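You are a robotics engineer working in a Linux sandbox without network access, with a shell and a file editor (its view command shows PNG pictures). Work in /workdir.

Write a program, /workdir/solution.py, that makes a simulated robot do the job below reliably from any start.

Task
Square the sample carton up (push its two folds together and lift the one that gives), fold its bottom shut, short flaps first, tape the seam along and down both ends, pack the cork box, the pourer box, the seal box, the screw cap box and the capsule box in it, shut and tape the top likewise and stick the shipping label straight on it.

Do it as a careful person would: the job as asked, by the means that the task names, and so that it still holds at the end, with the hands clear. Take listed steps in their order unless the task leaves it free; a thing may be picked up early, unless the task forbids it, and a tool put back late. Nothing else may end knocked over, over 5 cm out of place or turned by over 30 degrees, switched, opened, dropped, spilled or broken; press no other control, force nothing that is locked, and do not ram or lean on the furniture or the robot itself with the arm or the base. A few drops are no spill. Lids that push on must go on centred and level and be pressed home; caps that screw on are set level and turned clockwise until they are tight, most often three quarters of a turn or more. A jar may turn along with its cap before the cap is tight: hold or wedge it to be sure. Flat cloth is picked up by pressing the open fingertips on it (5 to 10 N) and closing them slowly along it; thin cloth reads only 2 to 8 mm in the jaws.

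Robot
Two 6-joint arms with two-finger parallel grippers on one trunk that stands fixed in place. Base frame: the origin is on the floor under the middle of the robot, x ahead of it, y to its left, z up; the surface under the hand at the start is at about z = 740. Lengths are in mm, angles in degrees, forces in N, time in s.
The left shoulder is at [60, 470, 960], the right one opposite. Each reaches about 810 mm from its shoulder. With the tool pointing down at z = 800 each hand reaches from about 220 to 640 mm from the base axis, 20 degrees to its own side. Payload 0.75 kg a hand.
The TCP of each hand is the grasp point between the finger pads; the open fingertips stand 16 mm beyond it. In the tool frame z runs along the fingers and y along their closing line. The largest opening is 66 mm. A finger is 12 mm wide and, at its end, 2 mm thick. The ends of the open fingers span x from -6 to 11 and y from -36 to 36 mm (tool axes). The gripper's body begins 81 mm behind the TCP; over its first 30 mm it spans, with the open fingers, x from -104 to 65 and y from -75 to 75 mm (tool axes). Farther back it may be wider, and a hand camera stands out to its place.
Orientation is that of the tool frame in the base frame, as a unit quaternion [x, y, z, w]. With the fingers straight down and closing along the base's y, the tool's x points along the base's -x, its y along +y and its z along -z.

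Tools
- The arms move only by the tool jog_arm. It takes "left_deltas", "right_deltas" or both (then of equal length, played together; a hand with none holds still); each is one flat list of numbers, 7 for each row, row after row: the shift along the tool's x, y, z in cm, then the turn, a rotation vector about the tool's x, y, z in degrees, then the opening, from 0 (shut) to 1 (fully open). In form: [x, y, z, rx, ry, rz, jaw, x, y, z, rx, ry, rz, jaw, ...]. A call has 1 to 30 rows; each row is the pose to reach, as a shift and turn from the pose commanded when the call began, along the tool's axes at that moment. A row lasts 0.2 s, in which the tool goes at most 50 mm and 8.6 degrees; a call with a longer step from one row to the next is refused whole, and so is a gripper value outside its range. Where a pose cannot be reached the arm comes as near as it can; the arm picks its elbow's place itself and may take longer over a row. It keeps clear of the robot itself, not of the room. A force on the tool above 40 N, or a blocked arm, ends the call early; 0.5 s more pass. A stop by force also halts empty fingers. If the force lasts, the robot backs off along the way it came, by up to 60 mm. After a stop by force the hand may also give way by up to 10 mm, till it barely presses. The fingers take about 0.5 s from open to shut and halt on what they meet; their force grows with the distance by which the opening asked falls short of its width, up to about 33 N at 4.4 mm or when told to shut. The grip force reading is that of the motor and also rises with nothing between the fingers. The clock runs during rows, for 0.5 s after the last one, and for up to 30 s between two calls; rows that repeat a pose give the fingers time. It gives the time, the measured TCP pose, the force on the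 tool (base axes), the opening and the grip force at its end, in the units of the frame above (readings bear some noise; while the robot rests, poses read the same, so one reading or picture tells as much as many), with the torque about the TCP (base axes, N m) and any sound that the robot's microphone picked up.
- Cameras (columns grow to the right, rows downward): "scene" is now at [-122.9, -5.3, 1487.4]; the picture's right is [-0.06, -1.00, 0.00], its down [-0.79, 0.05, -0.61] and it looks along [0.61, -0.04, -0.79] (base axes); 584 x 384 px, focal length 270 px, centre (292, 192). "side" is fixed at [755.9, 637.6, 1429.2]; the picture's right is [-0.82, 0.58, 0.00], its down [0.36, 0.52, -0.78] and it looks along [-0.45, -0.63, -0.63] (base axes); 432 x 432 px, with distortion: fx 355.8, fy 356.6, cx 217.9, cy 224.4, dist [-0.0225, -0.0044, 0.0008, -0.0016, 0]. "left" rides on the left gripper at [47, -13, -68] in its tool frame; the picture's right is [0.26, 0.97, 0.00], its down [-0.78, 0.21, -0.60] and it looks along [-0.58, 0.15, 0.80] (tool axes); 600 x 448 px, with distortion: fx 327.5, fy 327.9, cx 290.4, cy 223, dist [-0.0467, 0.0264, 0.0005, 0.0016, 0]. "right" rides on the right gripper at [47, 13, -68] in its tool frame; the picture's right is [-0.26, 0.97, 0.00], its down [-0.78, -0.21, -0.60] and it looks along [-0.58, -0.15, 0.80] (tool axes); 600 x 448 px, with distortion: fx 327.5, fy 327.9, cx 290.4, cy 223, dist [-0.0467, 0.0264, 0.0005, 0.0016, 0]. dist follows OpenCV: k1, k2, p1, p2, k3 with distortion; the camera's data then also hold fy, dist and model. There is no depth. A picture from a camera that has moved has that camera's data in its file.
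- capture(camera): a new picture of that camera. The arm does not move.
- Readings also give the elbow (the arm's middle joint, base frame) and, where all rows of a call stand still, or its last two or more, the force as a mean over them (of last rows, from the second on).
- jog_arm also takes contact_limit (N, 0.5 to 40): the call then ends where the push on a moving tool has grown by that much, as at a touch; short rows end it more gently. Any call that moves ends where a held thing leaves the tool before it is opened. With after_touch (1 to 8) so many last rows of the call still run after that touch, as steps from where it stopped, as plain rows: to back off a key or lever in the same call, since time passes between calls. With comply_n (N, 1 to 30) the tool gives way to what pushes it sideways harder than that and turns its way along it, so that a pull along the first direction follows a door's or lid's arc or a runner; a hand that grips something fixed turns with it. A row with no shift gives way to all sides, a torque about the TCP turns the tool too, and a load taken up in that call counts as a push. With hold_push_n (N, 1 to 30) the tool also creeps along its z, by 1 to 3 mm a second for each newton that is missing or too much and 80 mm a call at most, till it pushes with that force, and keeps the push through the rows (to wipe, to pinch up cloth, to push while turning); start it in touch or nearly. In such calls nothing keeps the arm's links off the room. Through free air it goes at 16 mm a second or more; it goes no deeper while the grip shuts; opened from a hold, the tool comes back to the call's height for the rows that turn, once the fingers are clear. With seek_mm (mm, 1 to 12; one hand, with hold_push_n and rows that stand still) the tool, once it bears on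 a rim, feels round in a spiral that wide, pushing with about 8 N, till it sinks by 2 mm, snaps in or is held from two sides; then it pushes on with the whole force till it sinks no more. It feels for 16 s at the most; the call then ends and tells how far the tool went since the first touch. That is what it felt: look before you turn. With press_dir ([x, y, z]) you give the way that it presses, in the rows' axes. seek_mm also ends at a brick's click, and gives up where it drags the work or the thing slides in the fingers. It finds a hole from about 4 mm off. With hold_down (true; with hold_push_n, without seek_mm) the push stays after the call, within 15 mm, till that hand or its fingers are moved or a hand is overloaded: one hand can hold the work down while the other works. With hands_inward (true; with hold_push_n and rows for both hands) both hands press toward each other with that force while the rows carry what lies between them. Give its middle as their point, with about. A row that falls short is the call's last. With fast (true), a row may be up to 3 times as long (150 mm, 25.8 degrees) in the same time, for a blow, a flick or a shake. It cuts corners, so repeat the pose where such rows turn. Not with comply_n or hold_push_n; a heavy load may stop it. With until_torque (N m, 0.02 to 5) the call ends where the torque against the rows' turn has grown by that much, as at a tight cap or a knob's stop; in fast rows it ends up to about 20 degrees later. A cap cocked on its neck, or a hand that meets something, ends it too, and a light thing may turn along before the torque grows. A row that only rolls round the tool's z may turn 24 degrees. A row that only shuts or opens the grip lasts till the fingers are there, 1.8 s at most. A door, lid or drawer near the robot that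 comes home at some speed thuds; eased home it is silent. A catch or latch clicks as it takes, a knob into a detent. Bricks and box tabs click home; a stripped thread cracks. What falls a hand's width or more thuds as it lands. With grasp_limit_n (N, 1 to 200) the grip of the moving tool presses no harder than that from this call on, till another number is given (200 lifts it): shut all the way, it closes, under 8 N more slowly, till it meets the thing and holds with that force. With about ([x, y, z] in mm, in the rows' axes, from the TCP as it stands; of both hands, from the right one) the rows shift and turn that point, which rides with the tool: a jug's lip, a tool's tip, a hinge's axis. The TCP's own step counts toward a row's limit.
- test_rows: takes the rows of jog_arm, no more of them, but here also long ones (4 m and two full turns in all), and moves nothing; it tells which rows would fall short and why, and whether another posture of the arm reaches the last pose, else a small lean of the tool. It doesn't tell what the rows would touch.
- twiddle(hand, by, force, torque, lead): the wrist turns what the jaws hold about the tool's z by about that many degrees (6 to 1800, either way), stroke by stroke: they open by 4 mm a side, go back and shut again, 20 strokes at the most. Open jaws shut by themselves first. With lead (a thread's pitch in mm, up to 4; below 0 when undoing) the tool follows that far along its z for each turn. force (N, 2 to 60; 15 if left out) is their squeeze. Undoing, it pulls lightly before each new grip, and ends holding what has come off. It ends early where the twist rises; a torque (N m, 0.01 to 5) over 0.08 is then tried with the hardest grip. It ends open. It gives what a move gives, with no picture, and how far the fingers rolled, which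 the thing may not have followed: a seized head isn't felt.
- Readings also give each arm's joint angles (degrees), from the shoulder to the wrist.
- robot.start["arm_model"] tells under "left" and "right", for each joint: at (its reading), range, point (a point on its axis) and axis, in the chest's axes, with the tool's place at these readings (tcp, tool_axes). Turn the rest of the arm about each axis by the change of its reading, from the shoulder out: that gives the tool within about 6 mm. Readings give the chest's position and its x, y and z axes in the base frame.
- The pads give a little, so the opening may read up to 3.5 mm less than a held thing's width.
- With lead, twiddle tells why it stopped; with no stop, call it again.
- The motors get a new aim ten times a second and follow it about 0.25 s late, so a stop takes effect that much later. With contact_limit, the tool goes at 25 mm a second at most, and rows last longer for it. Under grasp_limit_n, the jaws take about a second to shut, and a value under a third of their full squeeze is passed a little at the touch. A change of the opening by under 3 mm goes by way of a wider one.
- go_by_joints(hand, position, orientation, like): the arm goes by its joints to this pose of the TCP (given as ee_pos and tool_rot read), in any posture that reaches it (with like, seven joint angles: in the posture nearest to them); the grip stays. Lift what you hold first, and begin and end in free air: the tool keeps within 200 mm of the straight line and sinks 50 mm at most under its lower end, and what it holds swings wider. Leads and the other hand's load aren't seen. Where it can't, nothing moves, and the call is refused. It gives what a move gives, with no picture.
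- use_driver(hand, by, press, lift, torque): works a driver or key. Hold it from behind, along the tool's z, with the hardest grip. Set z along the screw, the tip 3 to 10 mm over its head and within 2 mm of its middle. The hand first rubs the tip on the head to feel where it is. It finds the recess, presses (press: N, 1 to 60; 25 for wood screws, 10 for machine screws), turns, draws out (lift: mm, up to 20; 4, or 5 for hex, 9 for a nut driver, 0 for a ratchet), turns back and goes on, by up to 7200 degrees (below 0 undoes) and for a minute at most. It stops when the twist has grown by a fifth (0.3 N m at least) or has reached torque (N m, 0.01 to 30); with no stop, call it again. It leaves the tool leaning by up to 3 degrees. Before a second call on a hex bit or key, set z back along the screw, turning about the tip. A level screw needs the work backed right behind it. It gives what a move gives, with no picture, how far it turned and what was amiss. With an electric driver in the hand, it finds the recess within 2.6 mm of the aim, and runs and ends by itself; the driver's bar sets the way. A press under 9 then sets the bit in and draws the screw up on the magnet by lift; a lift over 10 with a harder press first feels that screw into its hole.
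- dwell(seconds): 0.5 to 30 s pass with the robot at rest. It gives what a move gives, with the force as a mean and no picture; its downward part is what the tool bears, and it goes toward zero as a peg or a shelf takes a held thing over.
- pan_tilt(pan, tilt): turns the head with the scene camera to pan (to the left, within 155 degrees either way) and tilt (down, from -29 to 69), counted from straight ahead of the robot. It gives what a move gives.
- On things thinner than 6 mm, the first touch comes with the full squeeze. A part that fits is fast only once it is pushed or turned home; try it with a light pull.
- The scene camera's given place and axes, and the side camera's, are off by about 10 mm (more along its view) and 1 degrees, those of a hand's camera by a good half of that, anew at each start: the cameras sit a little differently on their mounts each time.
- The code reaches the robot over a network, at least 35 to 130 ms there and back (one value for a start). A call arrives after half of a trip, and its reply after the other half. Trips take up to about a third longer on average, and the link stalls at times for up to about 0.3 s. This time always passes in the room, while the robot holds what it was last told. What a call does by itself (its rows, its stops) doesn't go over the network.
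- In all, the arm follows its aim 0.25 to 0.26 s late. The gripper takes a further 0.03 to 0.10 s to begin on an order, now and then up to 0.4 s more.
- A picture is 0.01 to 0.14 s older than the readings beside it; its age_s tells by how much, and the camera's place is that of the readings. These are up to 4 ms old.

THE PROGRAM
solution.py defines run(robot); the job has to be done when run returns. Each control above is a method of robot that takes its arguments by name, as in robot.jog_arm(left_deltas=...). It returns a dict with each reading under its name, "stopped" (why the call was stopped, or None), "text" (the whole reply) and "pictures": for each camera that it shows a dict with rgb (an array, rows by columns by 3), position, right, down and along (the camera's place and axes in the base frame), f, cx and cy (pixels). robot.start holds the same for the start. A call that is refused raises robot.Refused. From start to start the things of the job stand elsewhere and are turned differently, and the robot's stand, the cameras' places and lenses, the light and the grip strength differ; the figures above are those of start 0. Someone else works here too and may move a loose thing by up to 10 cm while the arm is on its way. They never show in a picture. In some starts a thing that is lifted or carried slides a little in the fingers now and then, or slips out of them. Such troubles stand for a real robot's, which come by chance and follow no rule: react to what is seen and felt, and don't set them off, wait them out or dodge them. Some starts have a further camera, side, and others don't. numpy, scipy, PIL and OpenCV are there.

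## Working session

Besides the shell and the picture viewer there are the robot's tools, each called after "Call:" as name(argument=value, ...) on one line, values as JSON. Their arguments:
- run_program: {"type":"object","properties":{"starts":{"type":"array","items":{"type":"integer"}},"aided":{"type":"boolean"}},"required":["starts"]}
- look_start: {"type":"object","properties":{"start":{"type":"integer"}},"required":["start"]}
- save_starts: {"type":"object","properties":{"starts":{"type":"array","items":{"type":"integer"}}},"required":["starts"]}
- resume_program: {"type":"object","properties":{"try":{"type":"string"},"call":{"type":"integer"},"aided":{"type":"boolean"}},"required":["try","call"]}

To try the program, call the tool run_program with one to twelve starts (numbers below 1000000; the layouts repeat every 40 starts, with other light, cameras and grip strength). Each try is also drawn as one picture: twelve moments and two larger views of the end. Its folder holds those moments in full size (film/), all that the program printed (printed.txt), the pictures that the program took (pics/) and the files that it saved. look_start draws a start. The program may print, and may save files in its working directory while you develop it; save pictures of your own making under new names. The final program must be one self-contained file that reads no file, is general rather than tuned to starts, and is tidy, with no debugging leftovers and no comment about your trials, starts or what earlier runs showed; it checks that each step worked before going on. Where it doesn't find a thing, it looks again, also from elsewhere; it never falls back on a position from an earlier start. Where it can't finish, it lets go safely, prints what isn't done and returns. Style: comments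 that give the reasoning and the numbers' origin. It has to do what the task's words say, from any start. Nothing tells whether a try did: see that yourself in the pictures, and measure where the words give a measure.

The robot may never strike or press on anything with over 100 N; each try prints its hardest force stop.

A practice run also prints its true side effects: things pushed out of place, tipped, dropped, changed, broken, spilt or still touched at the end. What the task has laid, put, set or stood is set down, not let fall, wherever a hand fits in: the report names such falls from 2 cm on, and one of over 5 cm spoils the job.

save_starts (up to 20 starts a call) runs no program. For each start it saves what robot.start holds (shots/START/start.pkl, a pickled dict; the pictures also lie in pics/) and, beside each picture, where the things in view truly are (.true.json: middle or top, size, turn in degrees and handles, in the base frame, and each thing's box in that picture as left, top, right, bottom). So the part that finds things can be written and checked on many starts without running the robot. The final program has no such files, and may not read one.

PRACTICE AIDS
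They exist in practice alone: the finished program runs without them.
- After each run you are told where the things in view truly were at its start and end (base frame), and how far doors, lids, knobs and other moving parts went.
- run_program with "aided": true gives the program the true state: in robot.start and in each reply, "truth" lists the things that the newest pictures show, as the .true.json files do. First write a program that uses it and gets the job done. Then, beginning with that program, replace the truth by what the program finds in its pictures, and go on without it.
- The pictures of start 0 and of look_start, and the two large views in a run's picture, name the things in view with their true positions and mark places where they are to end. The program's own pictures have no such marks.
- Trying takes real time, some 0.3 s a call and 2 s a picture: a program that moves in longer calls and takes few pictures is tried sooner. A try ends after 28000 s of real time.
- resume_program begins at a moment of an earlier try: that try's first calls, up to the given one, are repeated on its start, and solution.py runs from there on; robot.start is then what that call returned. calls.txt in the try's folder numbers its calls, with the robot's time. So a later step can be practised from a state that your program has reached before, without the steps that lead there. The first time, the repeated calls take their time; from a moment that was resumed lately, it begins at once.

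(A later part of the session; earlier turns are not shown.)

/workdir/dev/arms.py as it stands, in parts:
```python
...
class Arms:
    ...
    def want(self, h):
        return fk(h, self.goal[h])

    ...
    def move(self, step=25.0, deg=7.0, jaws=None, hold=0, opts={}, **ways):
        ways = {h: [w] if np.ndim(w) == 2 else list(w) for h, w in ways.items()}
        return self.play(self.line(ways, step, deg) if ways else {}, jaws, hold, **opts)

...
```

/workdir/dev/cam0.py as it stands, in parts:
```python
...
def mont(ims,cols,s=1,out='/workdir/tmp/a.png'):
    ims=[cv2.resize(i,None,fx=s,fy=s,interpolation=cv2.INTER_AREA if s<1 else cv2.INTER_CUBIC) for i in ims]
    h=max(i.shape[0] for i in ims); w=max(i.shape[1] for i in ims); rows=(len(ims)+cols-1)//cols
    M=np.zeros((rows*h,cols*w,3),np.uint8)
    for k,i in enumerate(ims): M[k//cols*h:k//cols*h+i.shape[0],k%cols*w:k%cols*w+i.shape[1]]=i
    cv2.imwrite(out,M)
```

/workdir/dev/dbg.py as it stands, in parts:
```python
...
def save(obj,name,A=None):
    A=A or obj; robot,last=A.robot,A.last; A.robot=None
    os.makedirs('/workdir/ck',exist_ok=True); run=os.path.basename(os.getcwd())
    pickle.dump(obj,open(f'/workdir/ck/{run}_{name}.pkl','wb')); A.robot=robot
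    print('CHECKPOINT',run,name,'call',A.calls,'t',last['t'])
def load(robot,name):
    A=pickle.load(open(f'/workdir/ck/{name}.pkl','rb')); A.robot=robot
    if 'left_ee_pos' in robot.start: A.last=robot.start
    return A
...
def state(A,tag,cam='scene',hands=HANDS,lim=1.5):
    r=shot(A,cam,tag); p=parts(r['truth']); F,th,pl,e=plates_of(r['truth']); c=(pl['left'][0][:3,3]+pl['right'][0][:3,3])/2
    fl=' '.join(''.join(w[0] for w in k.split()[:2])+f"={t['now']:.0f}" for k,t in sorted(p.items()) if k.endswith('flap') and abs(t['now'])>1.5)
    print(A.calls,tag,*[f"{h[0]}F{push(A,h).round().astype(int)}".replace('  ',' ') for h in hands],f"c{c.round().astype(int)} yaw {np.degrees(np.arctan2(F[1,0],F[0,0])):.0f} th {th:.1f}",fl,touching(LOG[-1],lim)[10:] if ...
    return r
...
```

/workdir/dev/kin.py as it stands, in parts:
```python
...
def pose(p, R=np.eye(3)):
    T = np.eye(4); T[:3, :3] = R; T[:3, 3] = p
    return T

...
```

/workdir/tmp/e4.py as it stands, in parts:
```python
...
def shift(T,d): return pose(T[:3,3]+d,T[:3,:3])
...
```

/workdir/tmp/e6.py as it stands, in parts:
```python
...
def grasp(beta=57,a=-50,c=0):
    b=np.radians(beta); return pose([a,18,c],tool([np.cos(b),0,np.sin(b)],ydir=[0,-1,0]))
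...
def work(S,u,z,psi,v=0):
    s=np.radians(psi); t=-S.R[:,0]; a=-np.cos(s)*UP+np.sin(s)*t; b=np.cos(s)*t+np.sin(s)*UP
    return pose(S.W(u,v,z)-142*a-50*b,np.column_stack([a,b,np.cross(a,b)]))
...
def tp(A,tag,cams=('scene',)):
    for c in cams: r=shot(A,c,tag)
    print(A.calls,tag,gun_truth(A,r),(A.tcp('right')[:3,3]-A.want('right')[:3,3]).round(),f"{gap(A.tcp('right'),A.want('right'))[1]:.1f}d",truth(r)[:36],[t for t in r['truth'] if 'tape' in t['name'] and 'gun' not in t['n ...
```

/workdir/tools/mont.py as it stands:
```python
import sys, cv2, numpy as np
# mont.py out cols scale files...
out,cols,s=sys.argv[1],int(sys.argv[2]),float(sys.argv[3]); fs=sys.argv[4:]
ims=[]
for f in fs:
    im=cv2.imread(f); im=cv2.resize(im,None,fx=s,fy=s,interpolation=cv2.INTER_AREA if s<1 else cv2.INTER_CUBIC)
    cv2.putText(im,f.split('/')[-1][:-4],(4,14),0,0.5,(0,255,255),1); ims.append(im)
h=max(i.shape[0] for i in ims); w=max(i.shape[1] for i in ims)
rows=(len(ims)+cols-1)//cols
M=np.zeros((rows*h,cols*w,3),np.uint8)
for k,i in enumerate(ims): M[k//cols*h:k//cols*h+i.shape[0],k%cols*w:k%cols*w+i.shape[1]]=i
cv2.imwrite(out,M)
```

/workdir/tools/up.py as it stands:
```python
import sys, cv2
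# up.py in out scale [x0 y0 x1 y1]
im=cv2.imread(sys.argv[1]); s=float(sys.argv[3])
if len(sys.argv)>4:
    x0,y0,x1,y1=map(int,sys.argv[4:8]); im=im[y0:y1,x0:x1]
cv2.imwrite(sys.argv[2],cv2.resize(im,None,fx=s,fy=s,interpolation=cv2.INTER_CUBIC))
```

View /workdir/tmp/a.png

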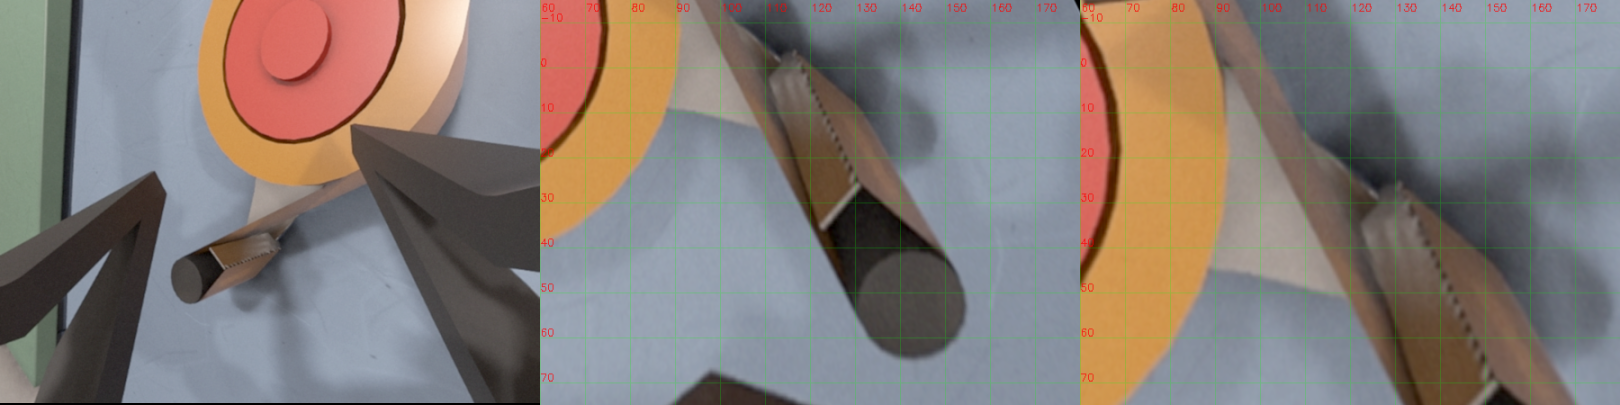

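```bash
cd /workdir; cat > solution.py <<'E'
import sys; sys.path[:0]=['/workdir/dev','/workdir/tmp']
from e6 import *
def run(robot):
    A=load(robot,'029_start8_end'); A.calls=201
    g=pose([-6,-4,0])@grasp(51); S=Up((389,-121),-110)
    for u,z,psi in ((170,190,5),(170,235,20),(100,235,20),(100,203,20),(100,196,20),(100,190,20),(70,190,20),(40,190,20),(30,235,20)):
        s=A.move(right=work(S,u,z,psi)@g,step=6); tp(A,(u,z),('left','side','scene'))
        if s: break
    save(A,'end')
E
cat > tools/pick.sh <<'E'
#!/bin/bash
# pick.sh cam "sed-list" scale x0 y0 x1 y1 [keep]: crops (counted over the newest run's pictures of that camera, start's excluded)
cd /workdir; P=$(ls -d runs/* | tail -1)/pics; [ -z "$8" ] && rm -f tmp/c_*
for f in $(ls $P/*_$1.png | grep -v /000_ | tac | sed -n "$2"); do python3 tools/up.py $f tmp/c_$1_$(basename $f) $3 $4 $5 $6 $7; done; python3 tools/mont.py tmp/a.png ${COLS:-3} 1 tmp/c_*.png
E
chmod +x tools/pick.sh
```

```text
(no output)
```

Call:
resume_program(try="029_start8", call=201, aided=true)

```text
start 8: the program ran to its end; ended at 250 s after 36 calls; force stops 0; side effects: sample carton front bottom is still touched; carton gun is still touched; picture: runs/032_start8/film.png
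truly, at the start (base frame, mm): sample carton middle [445.0, -165.0, 742.0], turned -90.0 degrees; cork box middle [326.0, 32.0, 759.0], turned -162.0 degrees; sample carton inside top [400.0, -165.0, 828.0], turned -90.0 degrees; pourer box middle [420.0, 50.0, 760.0], turned -93.0 degrees; seal box middle [342.0, 160.0, 757.0], turned -141.0 degrees; screw cap box middle [372.0, 253.0, 758.0], turned -11.0 degrees; capsule box middle [498.0, 204.0, 760.0], turned -21.0 degrees; shipping label middle [605.0, 60.0, 815.0], turned -90.0 degrees; sample carton left bottom flap middle [355.0, -130.0, 749.0], turned to 0.0 degrees (shut 90.0, open 0.0); sample carton front bottom flap middle [351.0, -165.0, 742.0], turned to 0.0 degrees (shut 90.0, open 0.0); sample carton left wall middle [445.0, -130.0, 749.0], turned to 2.0 degrees (shut 90.0, open 0.0); sample carton left top flap middle [535.0, -130.0, 749.0], turned to 0.0 degrees (shut 90.0, open 0.0); sample carton back bottom flap middle [351.0, -335.0, 752.0], turned to 0.0 degrees (shut 90.0, open 0.0); sample carton front top flap middle [539.0, -165.0, 742.0], turned to 0.0 degrees (shut 90.0, open 0.0); sample carton back wall middle [445.0, -335.0, 752.0], turned to 178.0 degrees (shut 90.0, open 0.0); sample carton right bottom flap middle [355.0, -370.0, 745.0], turned to -0.0 degrees (shut 90.0, open 0.0)
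truly, at the end (base frame, mm): sample carton middle [307.0, -91.0, 876.0], turned -110.0 degrees; cork box middle [322.0, 53.0, 759.0], turned -155.0 degrees; sample carton inside top [389.0, -121.0, 921.0], turned -110.0 degrees; pourer box middle [424.0, 74.0, 760.0], turned -90.0 degrees; seal box middle [342.0, 160.0, 757.0], turned -141.0 degrees; screw cap box middle [372.0, 253.0, 758.0], turned -11.0 degrees; capsule box middle [498.0, 204.0, 760.0], turned -21.0 degrees; shipping label middle [605.0, 60.0, 815.0], turned -90.0 degrees; sample carton left bottom flap middle [416.0, -48.0, 923.0], turned to 90.0 degrees (shut 90.0, open 0.0); sample carton left wall middle [431.0, -7.0, 876.0], turned to 89.9 degrees (shut 90.0, open 0.0); red tape gun middle [342.0, -234.0, 1084.0], turned 66.0 degrees; sample carton back bottom flap middle [430.0, -137.0, 927.0], turned to 89.9 degrees (shut 90.0, open 0.0); sample carton front bottom flap middle [348.0, -106.0, 927.0], turned to 90.3 degrees (shut 90.0, open 0.0); sample carton back wall middle [470.0, -151.0, 876.0], turned to 90.1 degrees (shut 90.0, open 0.0); sample carton right bottom flap middle [362.0, -195.0, 923.0], turned to 90.0 degrees (shut 90.0, open 0.0); sample carton back top flap middle [470.0, -151.0, 783.0], turned to 1.3 degrees (shut 90.0, open 0.0)
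truly, parts that move: sample carton left bottom flap turns from 90 (shut) to 0 (open) degrees: 0 at the start, 0 to 90 on the way, 90 at the end; sample carton front bottom flap turns from 90 (shut) to 0 (open) degrees: 0 at the start, 0 to 90.3 on the way, 90.3 at the end; sample carton left wall turns from 90 (shut) to 0 (open) degrees: 2 at the start, 2 to 89.9 on the way, 89.9 at the end; sample carton left top flap turns from 90 (shut) to 0 (open) degrees: 0 at the start, 0 to 0 on the way, 0 at the end; sample carton back bottom flap turns from 90 (shut) to 0 (open) degrees: 0 at the start, 0 to 90 on the way, 89.9 at the end; sample carton front top flap turns from 90 (shut) to 0 (open) degrees: 0 at the start, 0 to 0 on the way, 0 at the end; sample carton back wall turns from 90 (shut) to 0 (open) degrees: 178 at the start, 90.1 to 178 on the way, 90.1 at the end; sample carton right bottom flap turns from 90 (shut) to 0 (open) degrees: -0 at the start, -0 to 90 on the way, 90 at the end
205 (170, 190) gun off(a,b,c) [13.  1. -1.] tilt 92 op 22.0 F [-3. -3.  1.] [-3.  0. -2.] 1.6d C [307.0, -91.0, 876.0] yaw -110.0 t 
209 (170, 235) gun off(a,b,c) [12.  1. -1.] tilt 92 op 22.0 F [-4. -1.  1.] [-2.  3. -0.] 1.5d C [307.0, -91.0, 876.0] yaw -110.0 t 
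213 (100, 235) gun off(a,b,c) [12.  1. -1.] tilt 93 op 22.0 F [-0. -1.  2.] [1. 1. 4.] 1.1d C [307.0, -91.0, 876.0] yaw -110.0 t 
call 214 None ['heard: rip']
217 (100, 203) gun off(a,b,c) [13.  1. -1.] tilt 93 op 22.0 F [-1. -1.  2.] [1. 2. 5.] 2.1d C [307.0, -91.0, 876.0] yaw -110.0 t 
221 (100, 196) gun off(a,b,c) [13.  2. -1.] tilt 93 op 22.0 F [-0. -1.  3.] [1. 1. 8.] 3.6d C [307.0, -91.0, 876.0] yaw -110.0 t 
225 (100, 190) gun off(a,b,c) [13.  2. -2.] tilt 92 op 21.7 F [-1. -1.  5.] [ 2.  1. 12.] 4.7d C [307.0, -91.0, 876.0] yaw -110.0 t 
call 226 None ['heard: rip']
229 (70, 190) gun off(a,b,c) [14.  2. -1.] tilt 93 op 21.7 F [-2. -1.  5.] [ 2.  1. 12.] 4.3d C [307.0, -91.0, 876.0] yaw -110.0 t 
call 230 None ['heard: rip']
233 (40, 190) gun off(a,b,c) [14.  2. -1.] tilt 92 op 21.7 F [ 3. -1.  5.] [ 4.  0. 13.] 3.9d C [307.0, -91.0, 876.0] yaw -110.0 t 
237 (30, 235) gun off(a,b,c) [13.  3. -1.] tilt 91 op 21.7 F [1. 0. 1.] [-2.  2. -0.] 1.5d C [307.0, -91.0, 876.0] yaw -110.0 t 
CHECKPOINT 032_start8 end call 237 t 250.0
```

```bash
cd /workdir; tools/pick.sh scene '1p;2p;9p' 4 330 80 455 190; tools/pick.sh side '1p' 3 90 180 250 330 k; tools/pick.sh left '1p;4p' 1.3 130 60 500 400 k
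```

```text
(no output)
```

View /workdir/tmp/a.png

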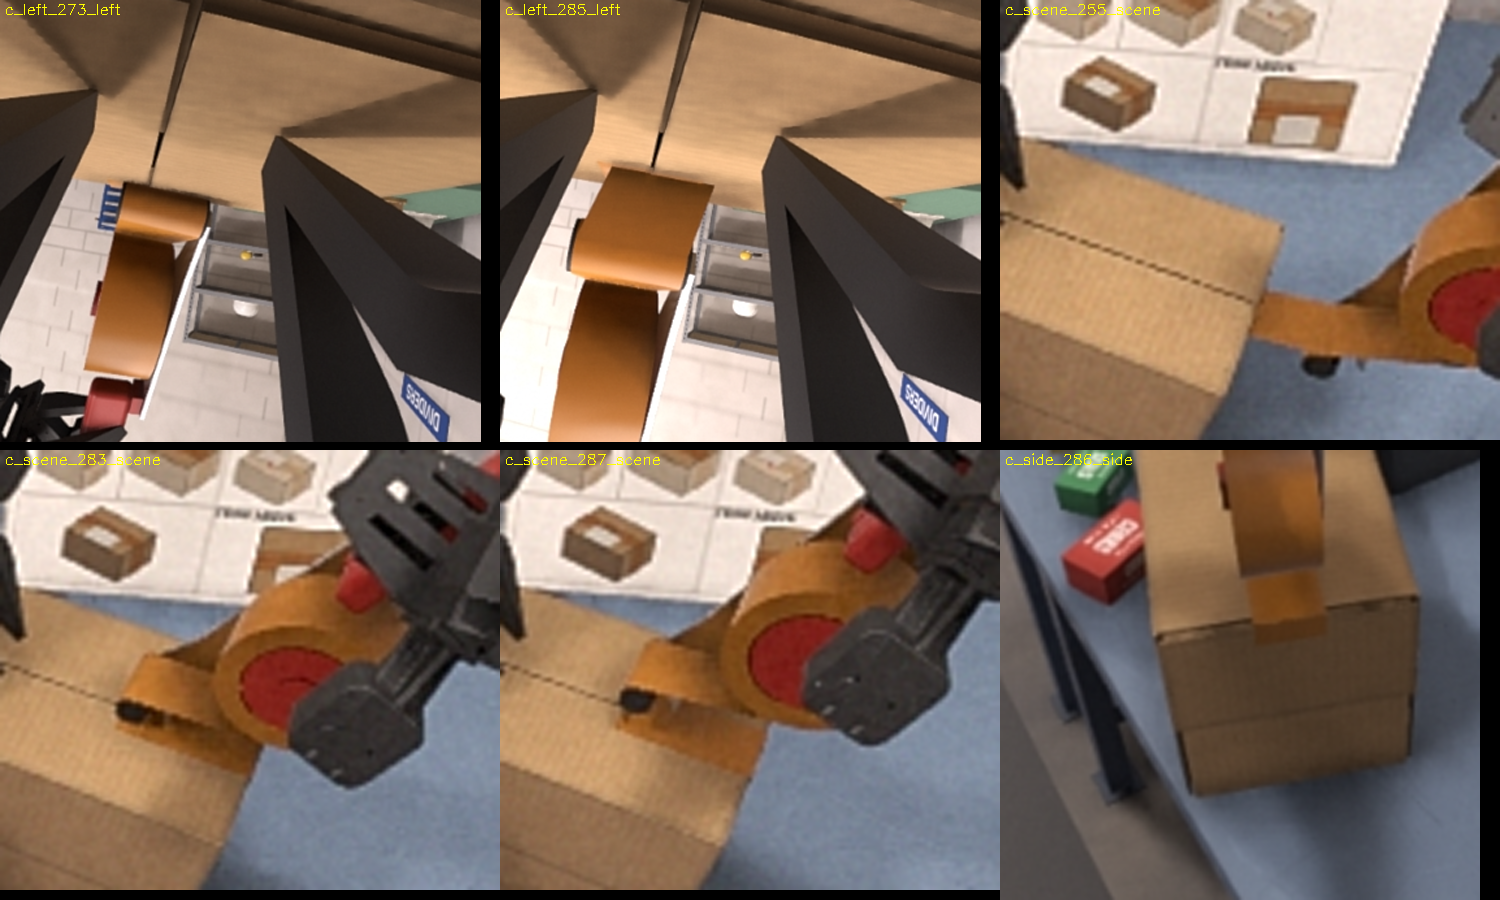

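```bash
cd /workdir
cat > solution.py <<'E'
import sys; sys.path[:0]=['/workdir/dev','/workdir/tmp']
from e6 import *
def run(robot):
    A=load(robot,'032_start8_end'); A.calls=237
    g=pose([-12,-4,0])@grasp(51); S=Up((389,-121),-110)
    for u,z,psi in ((20,196,15),(-20,196,15)): A.move(right=work(S,u,z,psi)@g,step=6)
    A.load['left']=None; W=A.want('left'); A.move(left=[shift(W,-60*W[:3,2]),shift(W,[-60,300,120])]); state(A,'left off',lim=0)
    save(A,'free')
    for u,z,psi in ((-70,196,10),(-115,196,10),(-150,205,10),(-165,185,10),(-165,170,10),(-165,160,10),(-165,150,10),(-175,160,25),(-190,220,25)):
        s=A.move(right=work(S,u,z,psi)@g,step=6); tp(A,(u,z),('side','scene'))
        if s: break
    state(A,'end',lim=0); save(A,'end')
E
```

```text
(no output)
```

Call:
resume_program(try="032_start8", call=237, aided=true)

```text
start 8: the program ran to its end; ended at 278 s after 32 calls; force stops 0; side effects: carton gun is still touched; picture: runs/033_start8/film.png
truly, at the start (base frame, mm): sample carton middle [445.0, -165.0, 742.0], turned -90.0 degrees; cork box middle [326.0, 32.0, 759.0], turned -162.0 degrees; sample carton inside top [400.0, -165.0, 828.0], turned -90.0 degrees; pourer box middle [420.0, 50.0, 760.0], turned -93.0 degrees; seal box middle [342.0, 160.0, 757.0], turned -141.0 degrees; screw cap box middle [372.0, 253.0, 758.0], turned -11.0 degrees; capsule box middle [498.0, 204.0, 760.0], turned -21.0 degrees; shipping label middle [605.0, 60.0, 815.0], turned -90.0 degrees; sample carton left bottom flap middle [355.0, -130.0, 749.0], turned to 0.0 degrees (shut 90.0, open 0.0); sample carton front bottom flap middle [351.0, -165.0, 742.0], turned to 0.0 degrees (shut 90.0, open 0.0); sample carton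 left wall middle [445.0, -130.0, 749.0], turned to 2.0 degrees (shut 90.0, open 0.0); sample carton left top flap middle [535.0, -130.0, 749.0], turned to 0.0 degrees (shut 90.0, open 0.0); sample carton back bottom flap middle [351.0, -335.0, 752.0], turned to 0.0 degrees (shut 90.0, open 0.0); sample carton front top flap middle [539.0, -165.0, 742.0], turned to 0.0 degrees (shut 90.0, open 0.0); sample carton back wall middle [445.0, -335.0, 752.0], turned to 178.0 degrees (shut 90.0, open 0.0); sample carton right bottom flap middle [355.0, -370.0, 745.0], turned to -0.0 degrees (shut 90.0, open 0.0)
truly, at the end (base frame, mm): sample carton middle [307.0, -91.0, 876.0], turned -110.0 degrees; cork box middle [322.0, 53.0, 759.0], turned -155.0 degrees; sample carton inside top [389.0, -121.0, 921.0], turned -110.0 degrees; pourer box middle [424.0, 74.0, 760.0], turned -90.0 degrees; seal box middle [342.0, 160.0, 757.0], turned -141.0 degrees; screw cap box middle [372.0, 253.0, 758.0], turned -11.0 degrees; capsule box middle [498.0, 204.0, 760.0], turned -21.0 degrees; shipping label middle [605.0, 60.0, 815.0], turned -90.0 degrees; red tape gun middle [416.0, -41.0, 1065.0], turned 68.0 degrees; sample carton left bottom flap middle [416.0, -48.0, 923.0], turned to 89.7 degrees (shut 90.0, open 0.0); sample carton front bottom flap middle [348.0, -106.0, 927.0], turned to 90.0 degrees (shut 90.0, open 0.0); sample carton back bottom flap middle [430.0, -137.0, 927.0], turned to 89.8 degrees (shut 90.0, open 0.0); sample carton left wall middle [431.0, -7.0, 876.0], turned to 89.9 degrees (shut 90.0, open 0.0); sample carton right bottom flap middle [362.0, -195.0, 923.0], turned to 89.7 degrees (shut 90.0, open 0.0); sample carton back wall middle [470.0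, -152.0, 876.0], turned to 90.1 degrees (shut 90.0, open 0.0); sample carton right wall middle [347.0, -236.0, 876.0], turned to 89.9 degrees (shut 90.0, open 0.0)
truly, parts that move: sample carton left bottom flap turns from 90 (shut) to 0 (open) degrees: 0 at the start, 0 to 90 on the way, 89.7 at the end; sample carton front bottom flap turns from 90 (shut) to 0 (open) degrees: 0 at the start, 0 to 90.3 on the way, 90 at the end; sample carton left wall turns from 90 (shut) to 0 (open) degrees: 2 at the start, 2 to 89.9 on the way, 89.9 at the end; sample carton left top flap turns from 90 (shut) to 0 (open) degrees: 0 at the start, 0 to 0 on the way, 0 at the end; sample carton back bottom flap turns from 90 (shut) to 0 (open) degrees: 0 at the start, 0 to 90 on the way, 89.8 at the end; sample carton front top flap turns from 90 (shut) to 0 (open) degrees: 0 at the start, 0 to 0 on the way, 0 at the end; sample carton back wall turns from 90 (shut) to 0 (open) degrees: 178 at the start, 90.1 to 178 on the way, 90.1 at the end; sample carton right bottom flap turns from 90 (shut) to 0 (open) degrees: -0 at the start, -0 to 90 on the way, 89.7 at the end
241 left off lF[-20 29  8] rF[2 1 2] c[ 389 -121  875] yaw -110 th 89.9 bb=90 fb=90 lb=90 rb=90 
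CHECKPOINT 033_start8 free call 241 t 258.3
call 242 None ['heard: snap, rip, rip']
244 (-70, 196) gun off(a,b,c) [14.  3. -1.] tilt 91 op 22.0 F [-1. -2.  3.] [-0. -1.  6.] 2.3d C [307.0, -91.0, 876.0] yaw -110.0 t 
call 245 None ['heard: rip, rip']
247 (-115, 196) gun off(a,b,c) [14.  1. -1.] tilt 91 op 22.0 F [-2. -3.  2.] [ 0. -2.  6.] 2.6d C [307.0, -91.0, 876.0] yaw -110.0 t 
250 (-150, 205) gun off(a,b,c) [14.  2. -1.] tilt 91 op 22.0 F [-3. -5.  0.] [-0.  0.  0.] 1.7d C [307.0, -91.0, 876.0] yaw -110.0 t 
253 (-165, 185) gun off(a,b,c) [15.  2.  0.] tilt 91 op 22.0 F [-4. -6.  1.] [-1.  1.  2.] 2.1d C [307.0, -91.0, 876.0] yaw -110.0 t 
call 254 None ['heard: snap']
256 (-165, 170) gun off(a,b,c) [14.  1. -0.] tilt 91 op 22.0 F [-1. -2.  1.] [-0.  0.  0.] 1.4d C [307.0, -91.0, 876.0] yaw -110.0 t 
259 (-165, 160) gun off(a,b,c) [15.  2. -0.] tilt 92 op 22.0 F [ 0. -0.  2.] [-0. -1.  6.] 1.3d C [307.0, -91.0, 876.0] yaw -110.0 t 
262 (-165, 150) gun off(a,b,c) [14.  1. -0.] tilt 93 op 22.0 F [-5. -5.  4.] [-1. -1. 15.] 2.5d C [307.0, -91.0, 876.0] yaw -110.0 t 
265 (-175, 160) gun off(a,b,c) [14. -0. -0.] tilt 92 op 22.0 F [-4. -5.  5.] [ 0. -1. 18.] 2.8d C [307.0, -91.0, 876.0] yaw -110.0 t 
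268 (-190, 220) gun off(a,b,c) [15.  0. -0.] tilt 90 op 21.7 F [4. 3. 2.] [0. 1. 1.] 1.7d C [307.0, -91.0, 876.0] yaw -110.0 t 
269 end lF[-23 32  9] rF[4 3 2] c[ 389 -121  875] yaw -110 th 89.9 bb=90 fb=90 lb=90 rb=90 
CHECKPOINT 033_start8 end call 269 t 277.4
```

```bash
cd /workdir; tools/pick.sh scene '2p;3p;4p;6p;7p;9p' 3 240 70 420 210
```

```text
(no output)
```

View /workdir/tmp/a.png

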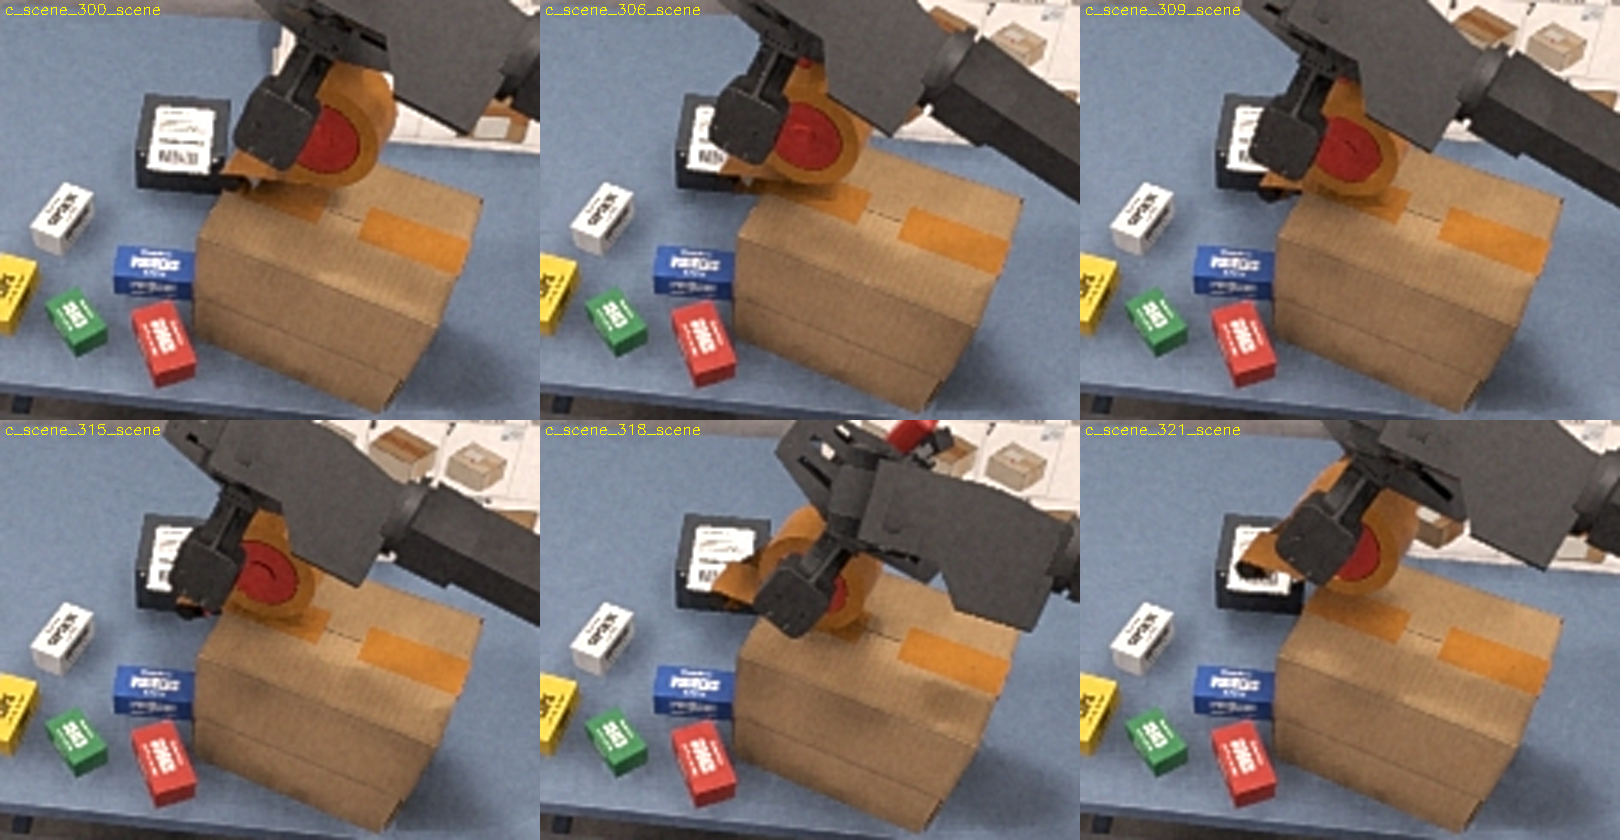

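```bash
cd /workdir && ls -la dev tmp tools 2>/dev/null | head -100 && wc -l dev/*.py
```

```text
dev:
total 44
drwxr-xr-x  3 agent agent 4096 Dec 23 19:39 .
drwxr-xr-x 10 agent agent 4096 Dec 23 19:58 ..
drwxr-xr-x  2 agent agent 4096 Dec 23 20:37 __pycache__
-rw-r--r--  1 agent agent 3274 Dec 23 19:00 arm0.py
-rw-r--r--  1 agent agent 6942 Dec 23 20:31 arms.py
-rw-r--r--  1 agent agent 2497 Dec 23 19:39 body.py
-rw-r--r--  1 agent agent 1766 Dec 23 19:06 cam0.py
-rw-r--r--  1 agent agent 5341 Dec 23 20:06 dbg.py
-rw-r--r--  1 agent agent 3428 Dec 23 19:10 kin.py

tmp:
total 88672
drwxr-xr-x  3 agent agent     4096 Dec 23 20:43 .
drwxr-xr-x 10 agent agent     4096 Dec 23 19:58 ..
drwxr-xr-x  2 agent agent     4096 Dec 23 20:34 __pycache__
-rw-r--r--  1 agent agent  1692654 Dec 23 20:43 a.png
-rw-r--r--  1 agent agent 78140605 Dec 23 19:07 all.pkl
-rw-r--r--  1 agent agent  1203889 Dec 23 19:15 b.png
-rw-r--r--  1 agent agent     2738 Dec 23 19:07 ba.py
-rw-r--r--  1 agent agent   209280 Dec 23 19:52 c1.png
-rw-r--r--  1 agent agent   211375 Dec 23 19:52 c2.png
-rw-r--r--  1 agent agent   207593 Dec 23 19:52 c3.png
-rw-r--r--  1 agent agent   211701 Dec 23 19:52 c4.png
-rw-r--r--  1 agent agent   279074 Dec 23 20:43 c_scene_300_scene.png
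-rw-r--r--  1 agent agent   279946 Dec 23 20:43 c_scene_306_scene.png
-rw-r--r--  1 agent agent   282374 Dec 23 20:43 c_scene_309_scene.png
-rw-r--r--  1 agent agent   282753 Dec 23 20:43 c_scene_315_scene.png
-rw-r--r--  1 agent agent   285074 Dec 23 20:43 c_scene_318_scene.png
-rw-r--r--  1 agent agent   277172 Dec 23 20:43 c_scene_321_scene.png
-rw-r--r--  1 agent agent      983 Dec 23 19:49 e1.py
-rw-r--r--  1 agent agent      911 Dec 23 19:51 e2.py
-rw-r--r--  1 agent agent     1877 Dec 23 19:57 e3.py
-rw-r--r--  1 agent agent     1223 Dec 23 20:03 e4.py
-rw-r--r--  1 agent agent     1625 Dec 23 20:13 e5.py
-rw-r--r--  1 agent agent     2756 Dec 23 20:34 e6.py
-rw-r--r--  1 agent agent      515 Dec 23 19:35 edges.py
-rw-r--r--  1 agent agent  3637142 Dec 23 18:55 m0.png
-rw-r--r--  1 agent agent  3499669 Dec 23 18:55 m1.png
-rw-r--r--  1 agent agent      429 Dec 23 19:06 ov.py
-rw-r--r--  1 agent agent     4709 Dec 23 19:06 pnp.py
-rw-r--r--  1 agent agent     1194 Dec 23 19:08 stiff.py
-rw-r--r--  1 agent agent     1325 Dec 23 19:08 stiff2.py
-rw-r--r--  1 agent agent      485 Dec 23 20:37 v.py

tools:
total 40
drwxr-xr-x  2 agent agent 4096 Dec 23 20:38 .
drwxr-xr-x 10 agent agent 4096 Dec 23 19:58 ..
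-rwxr-xr-x  1 agent agent  331 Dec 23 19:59 crop.sh
-rwxr-xr-x  1 agent agent  277 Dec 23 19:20 last.sh
-rw-r--r--  1 agent agent  598 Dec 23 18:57 mont.py
-rwxr-xr-x  1 agent agent  412 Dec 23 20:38 pick.sh
-rwxr-xr-x  1 agent agent  221 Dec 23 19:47 tail.sh
-rw-r--r--  1 agent agent  321 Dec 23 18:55 truth.py
-rw-r--r--  1 agent agent  264 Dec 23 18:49 up.py
-rw-r--r--  1 agent agent 1111 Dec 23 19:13 vw.py
   59 dev/arm0.py
  154 dev/arms.py
   55 dev/body.py
   30 dev/cam0.py
   88 dev/dbg.py
   89 dev/kin.py
  475 total
```

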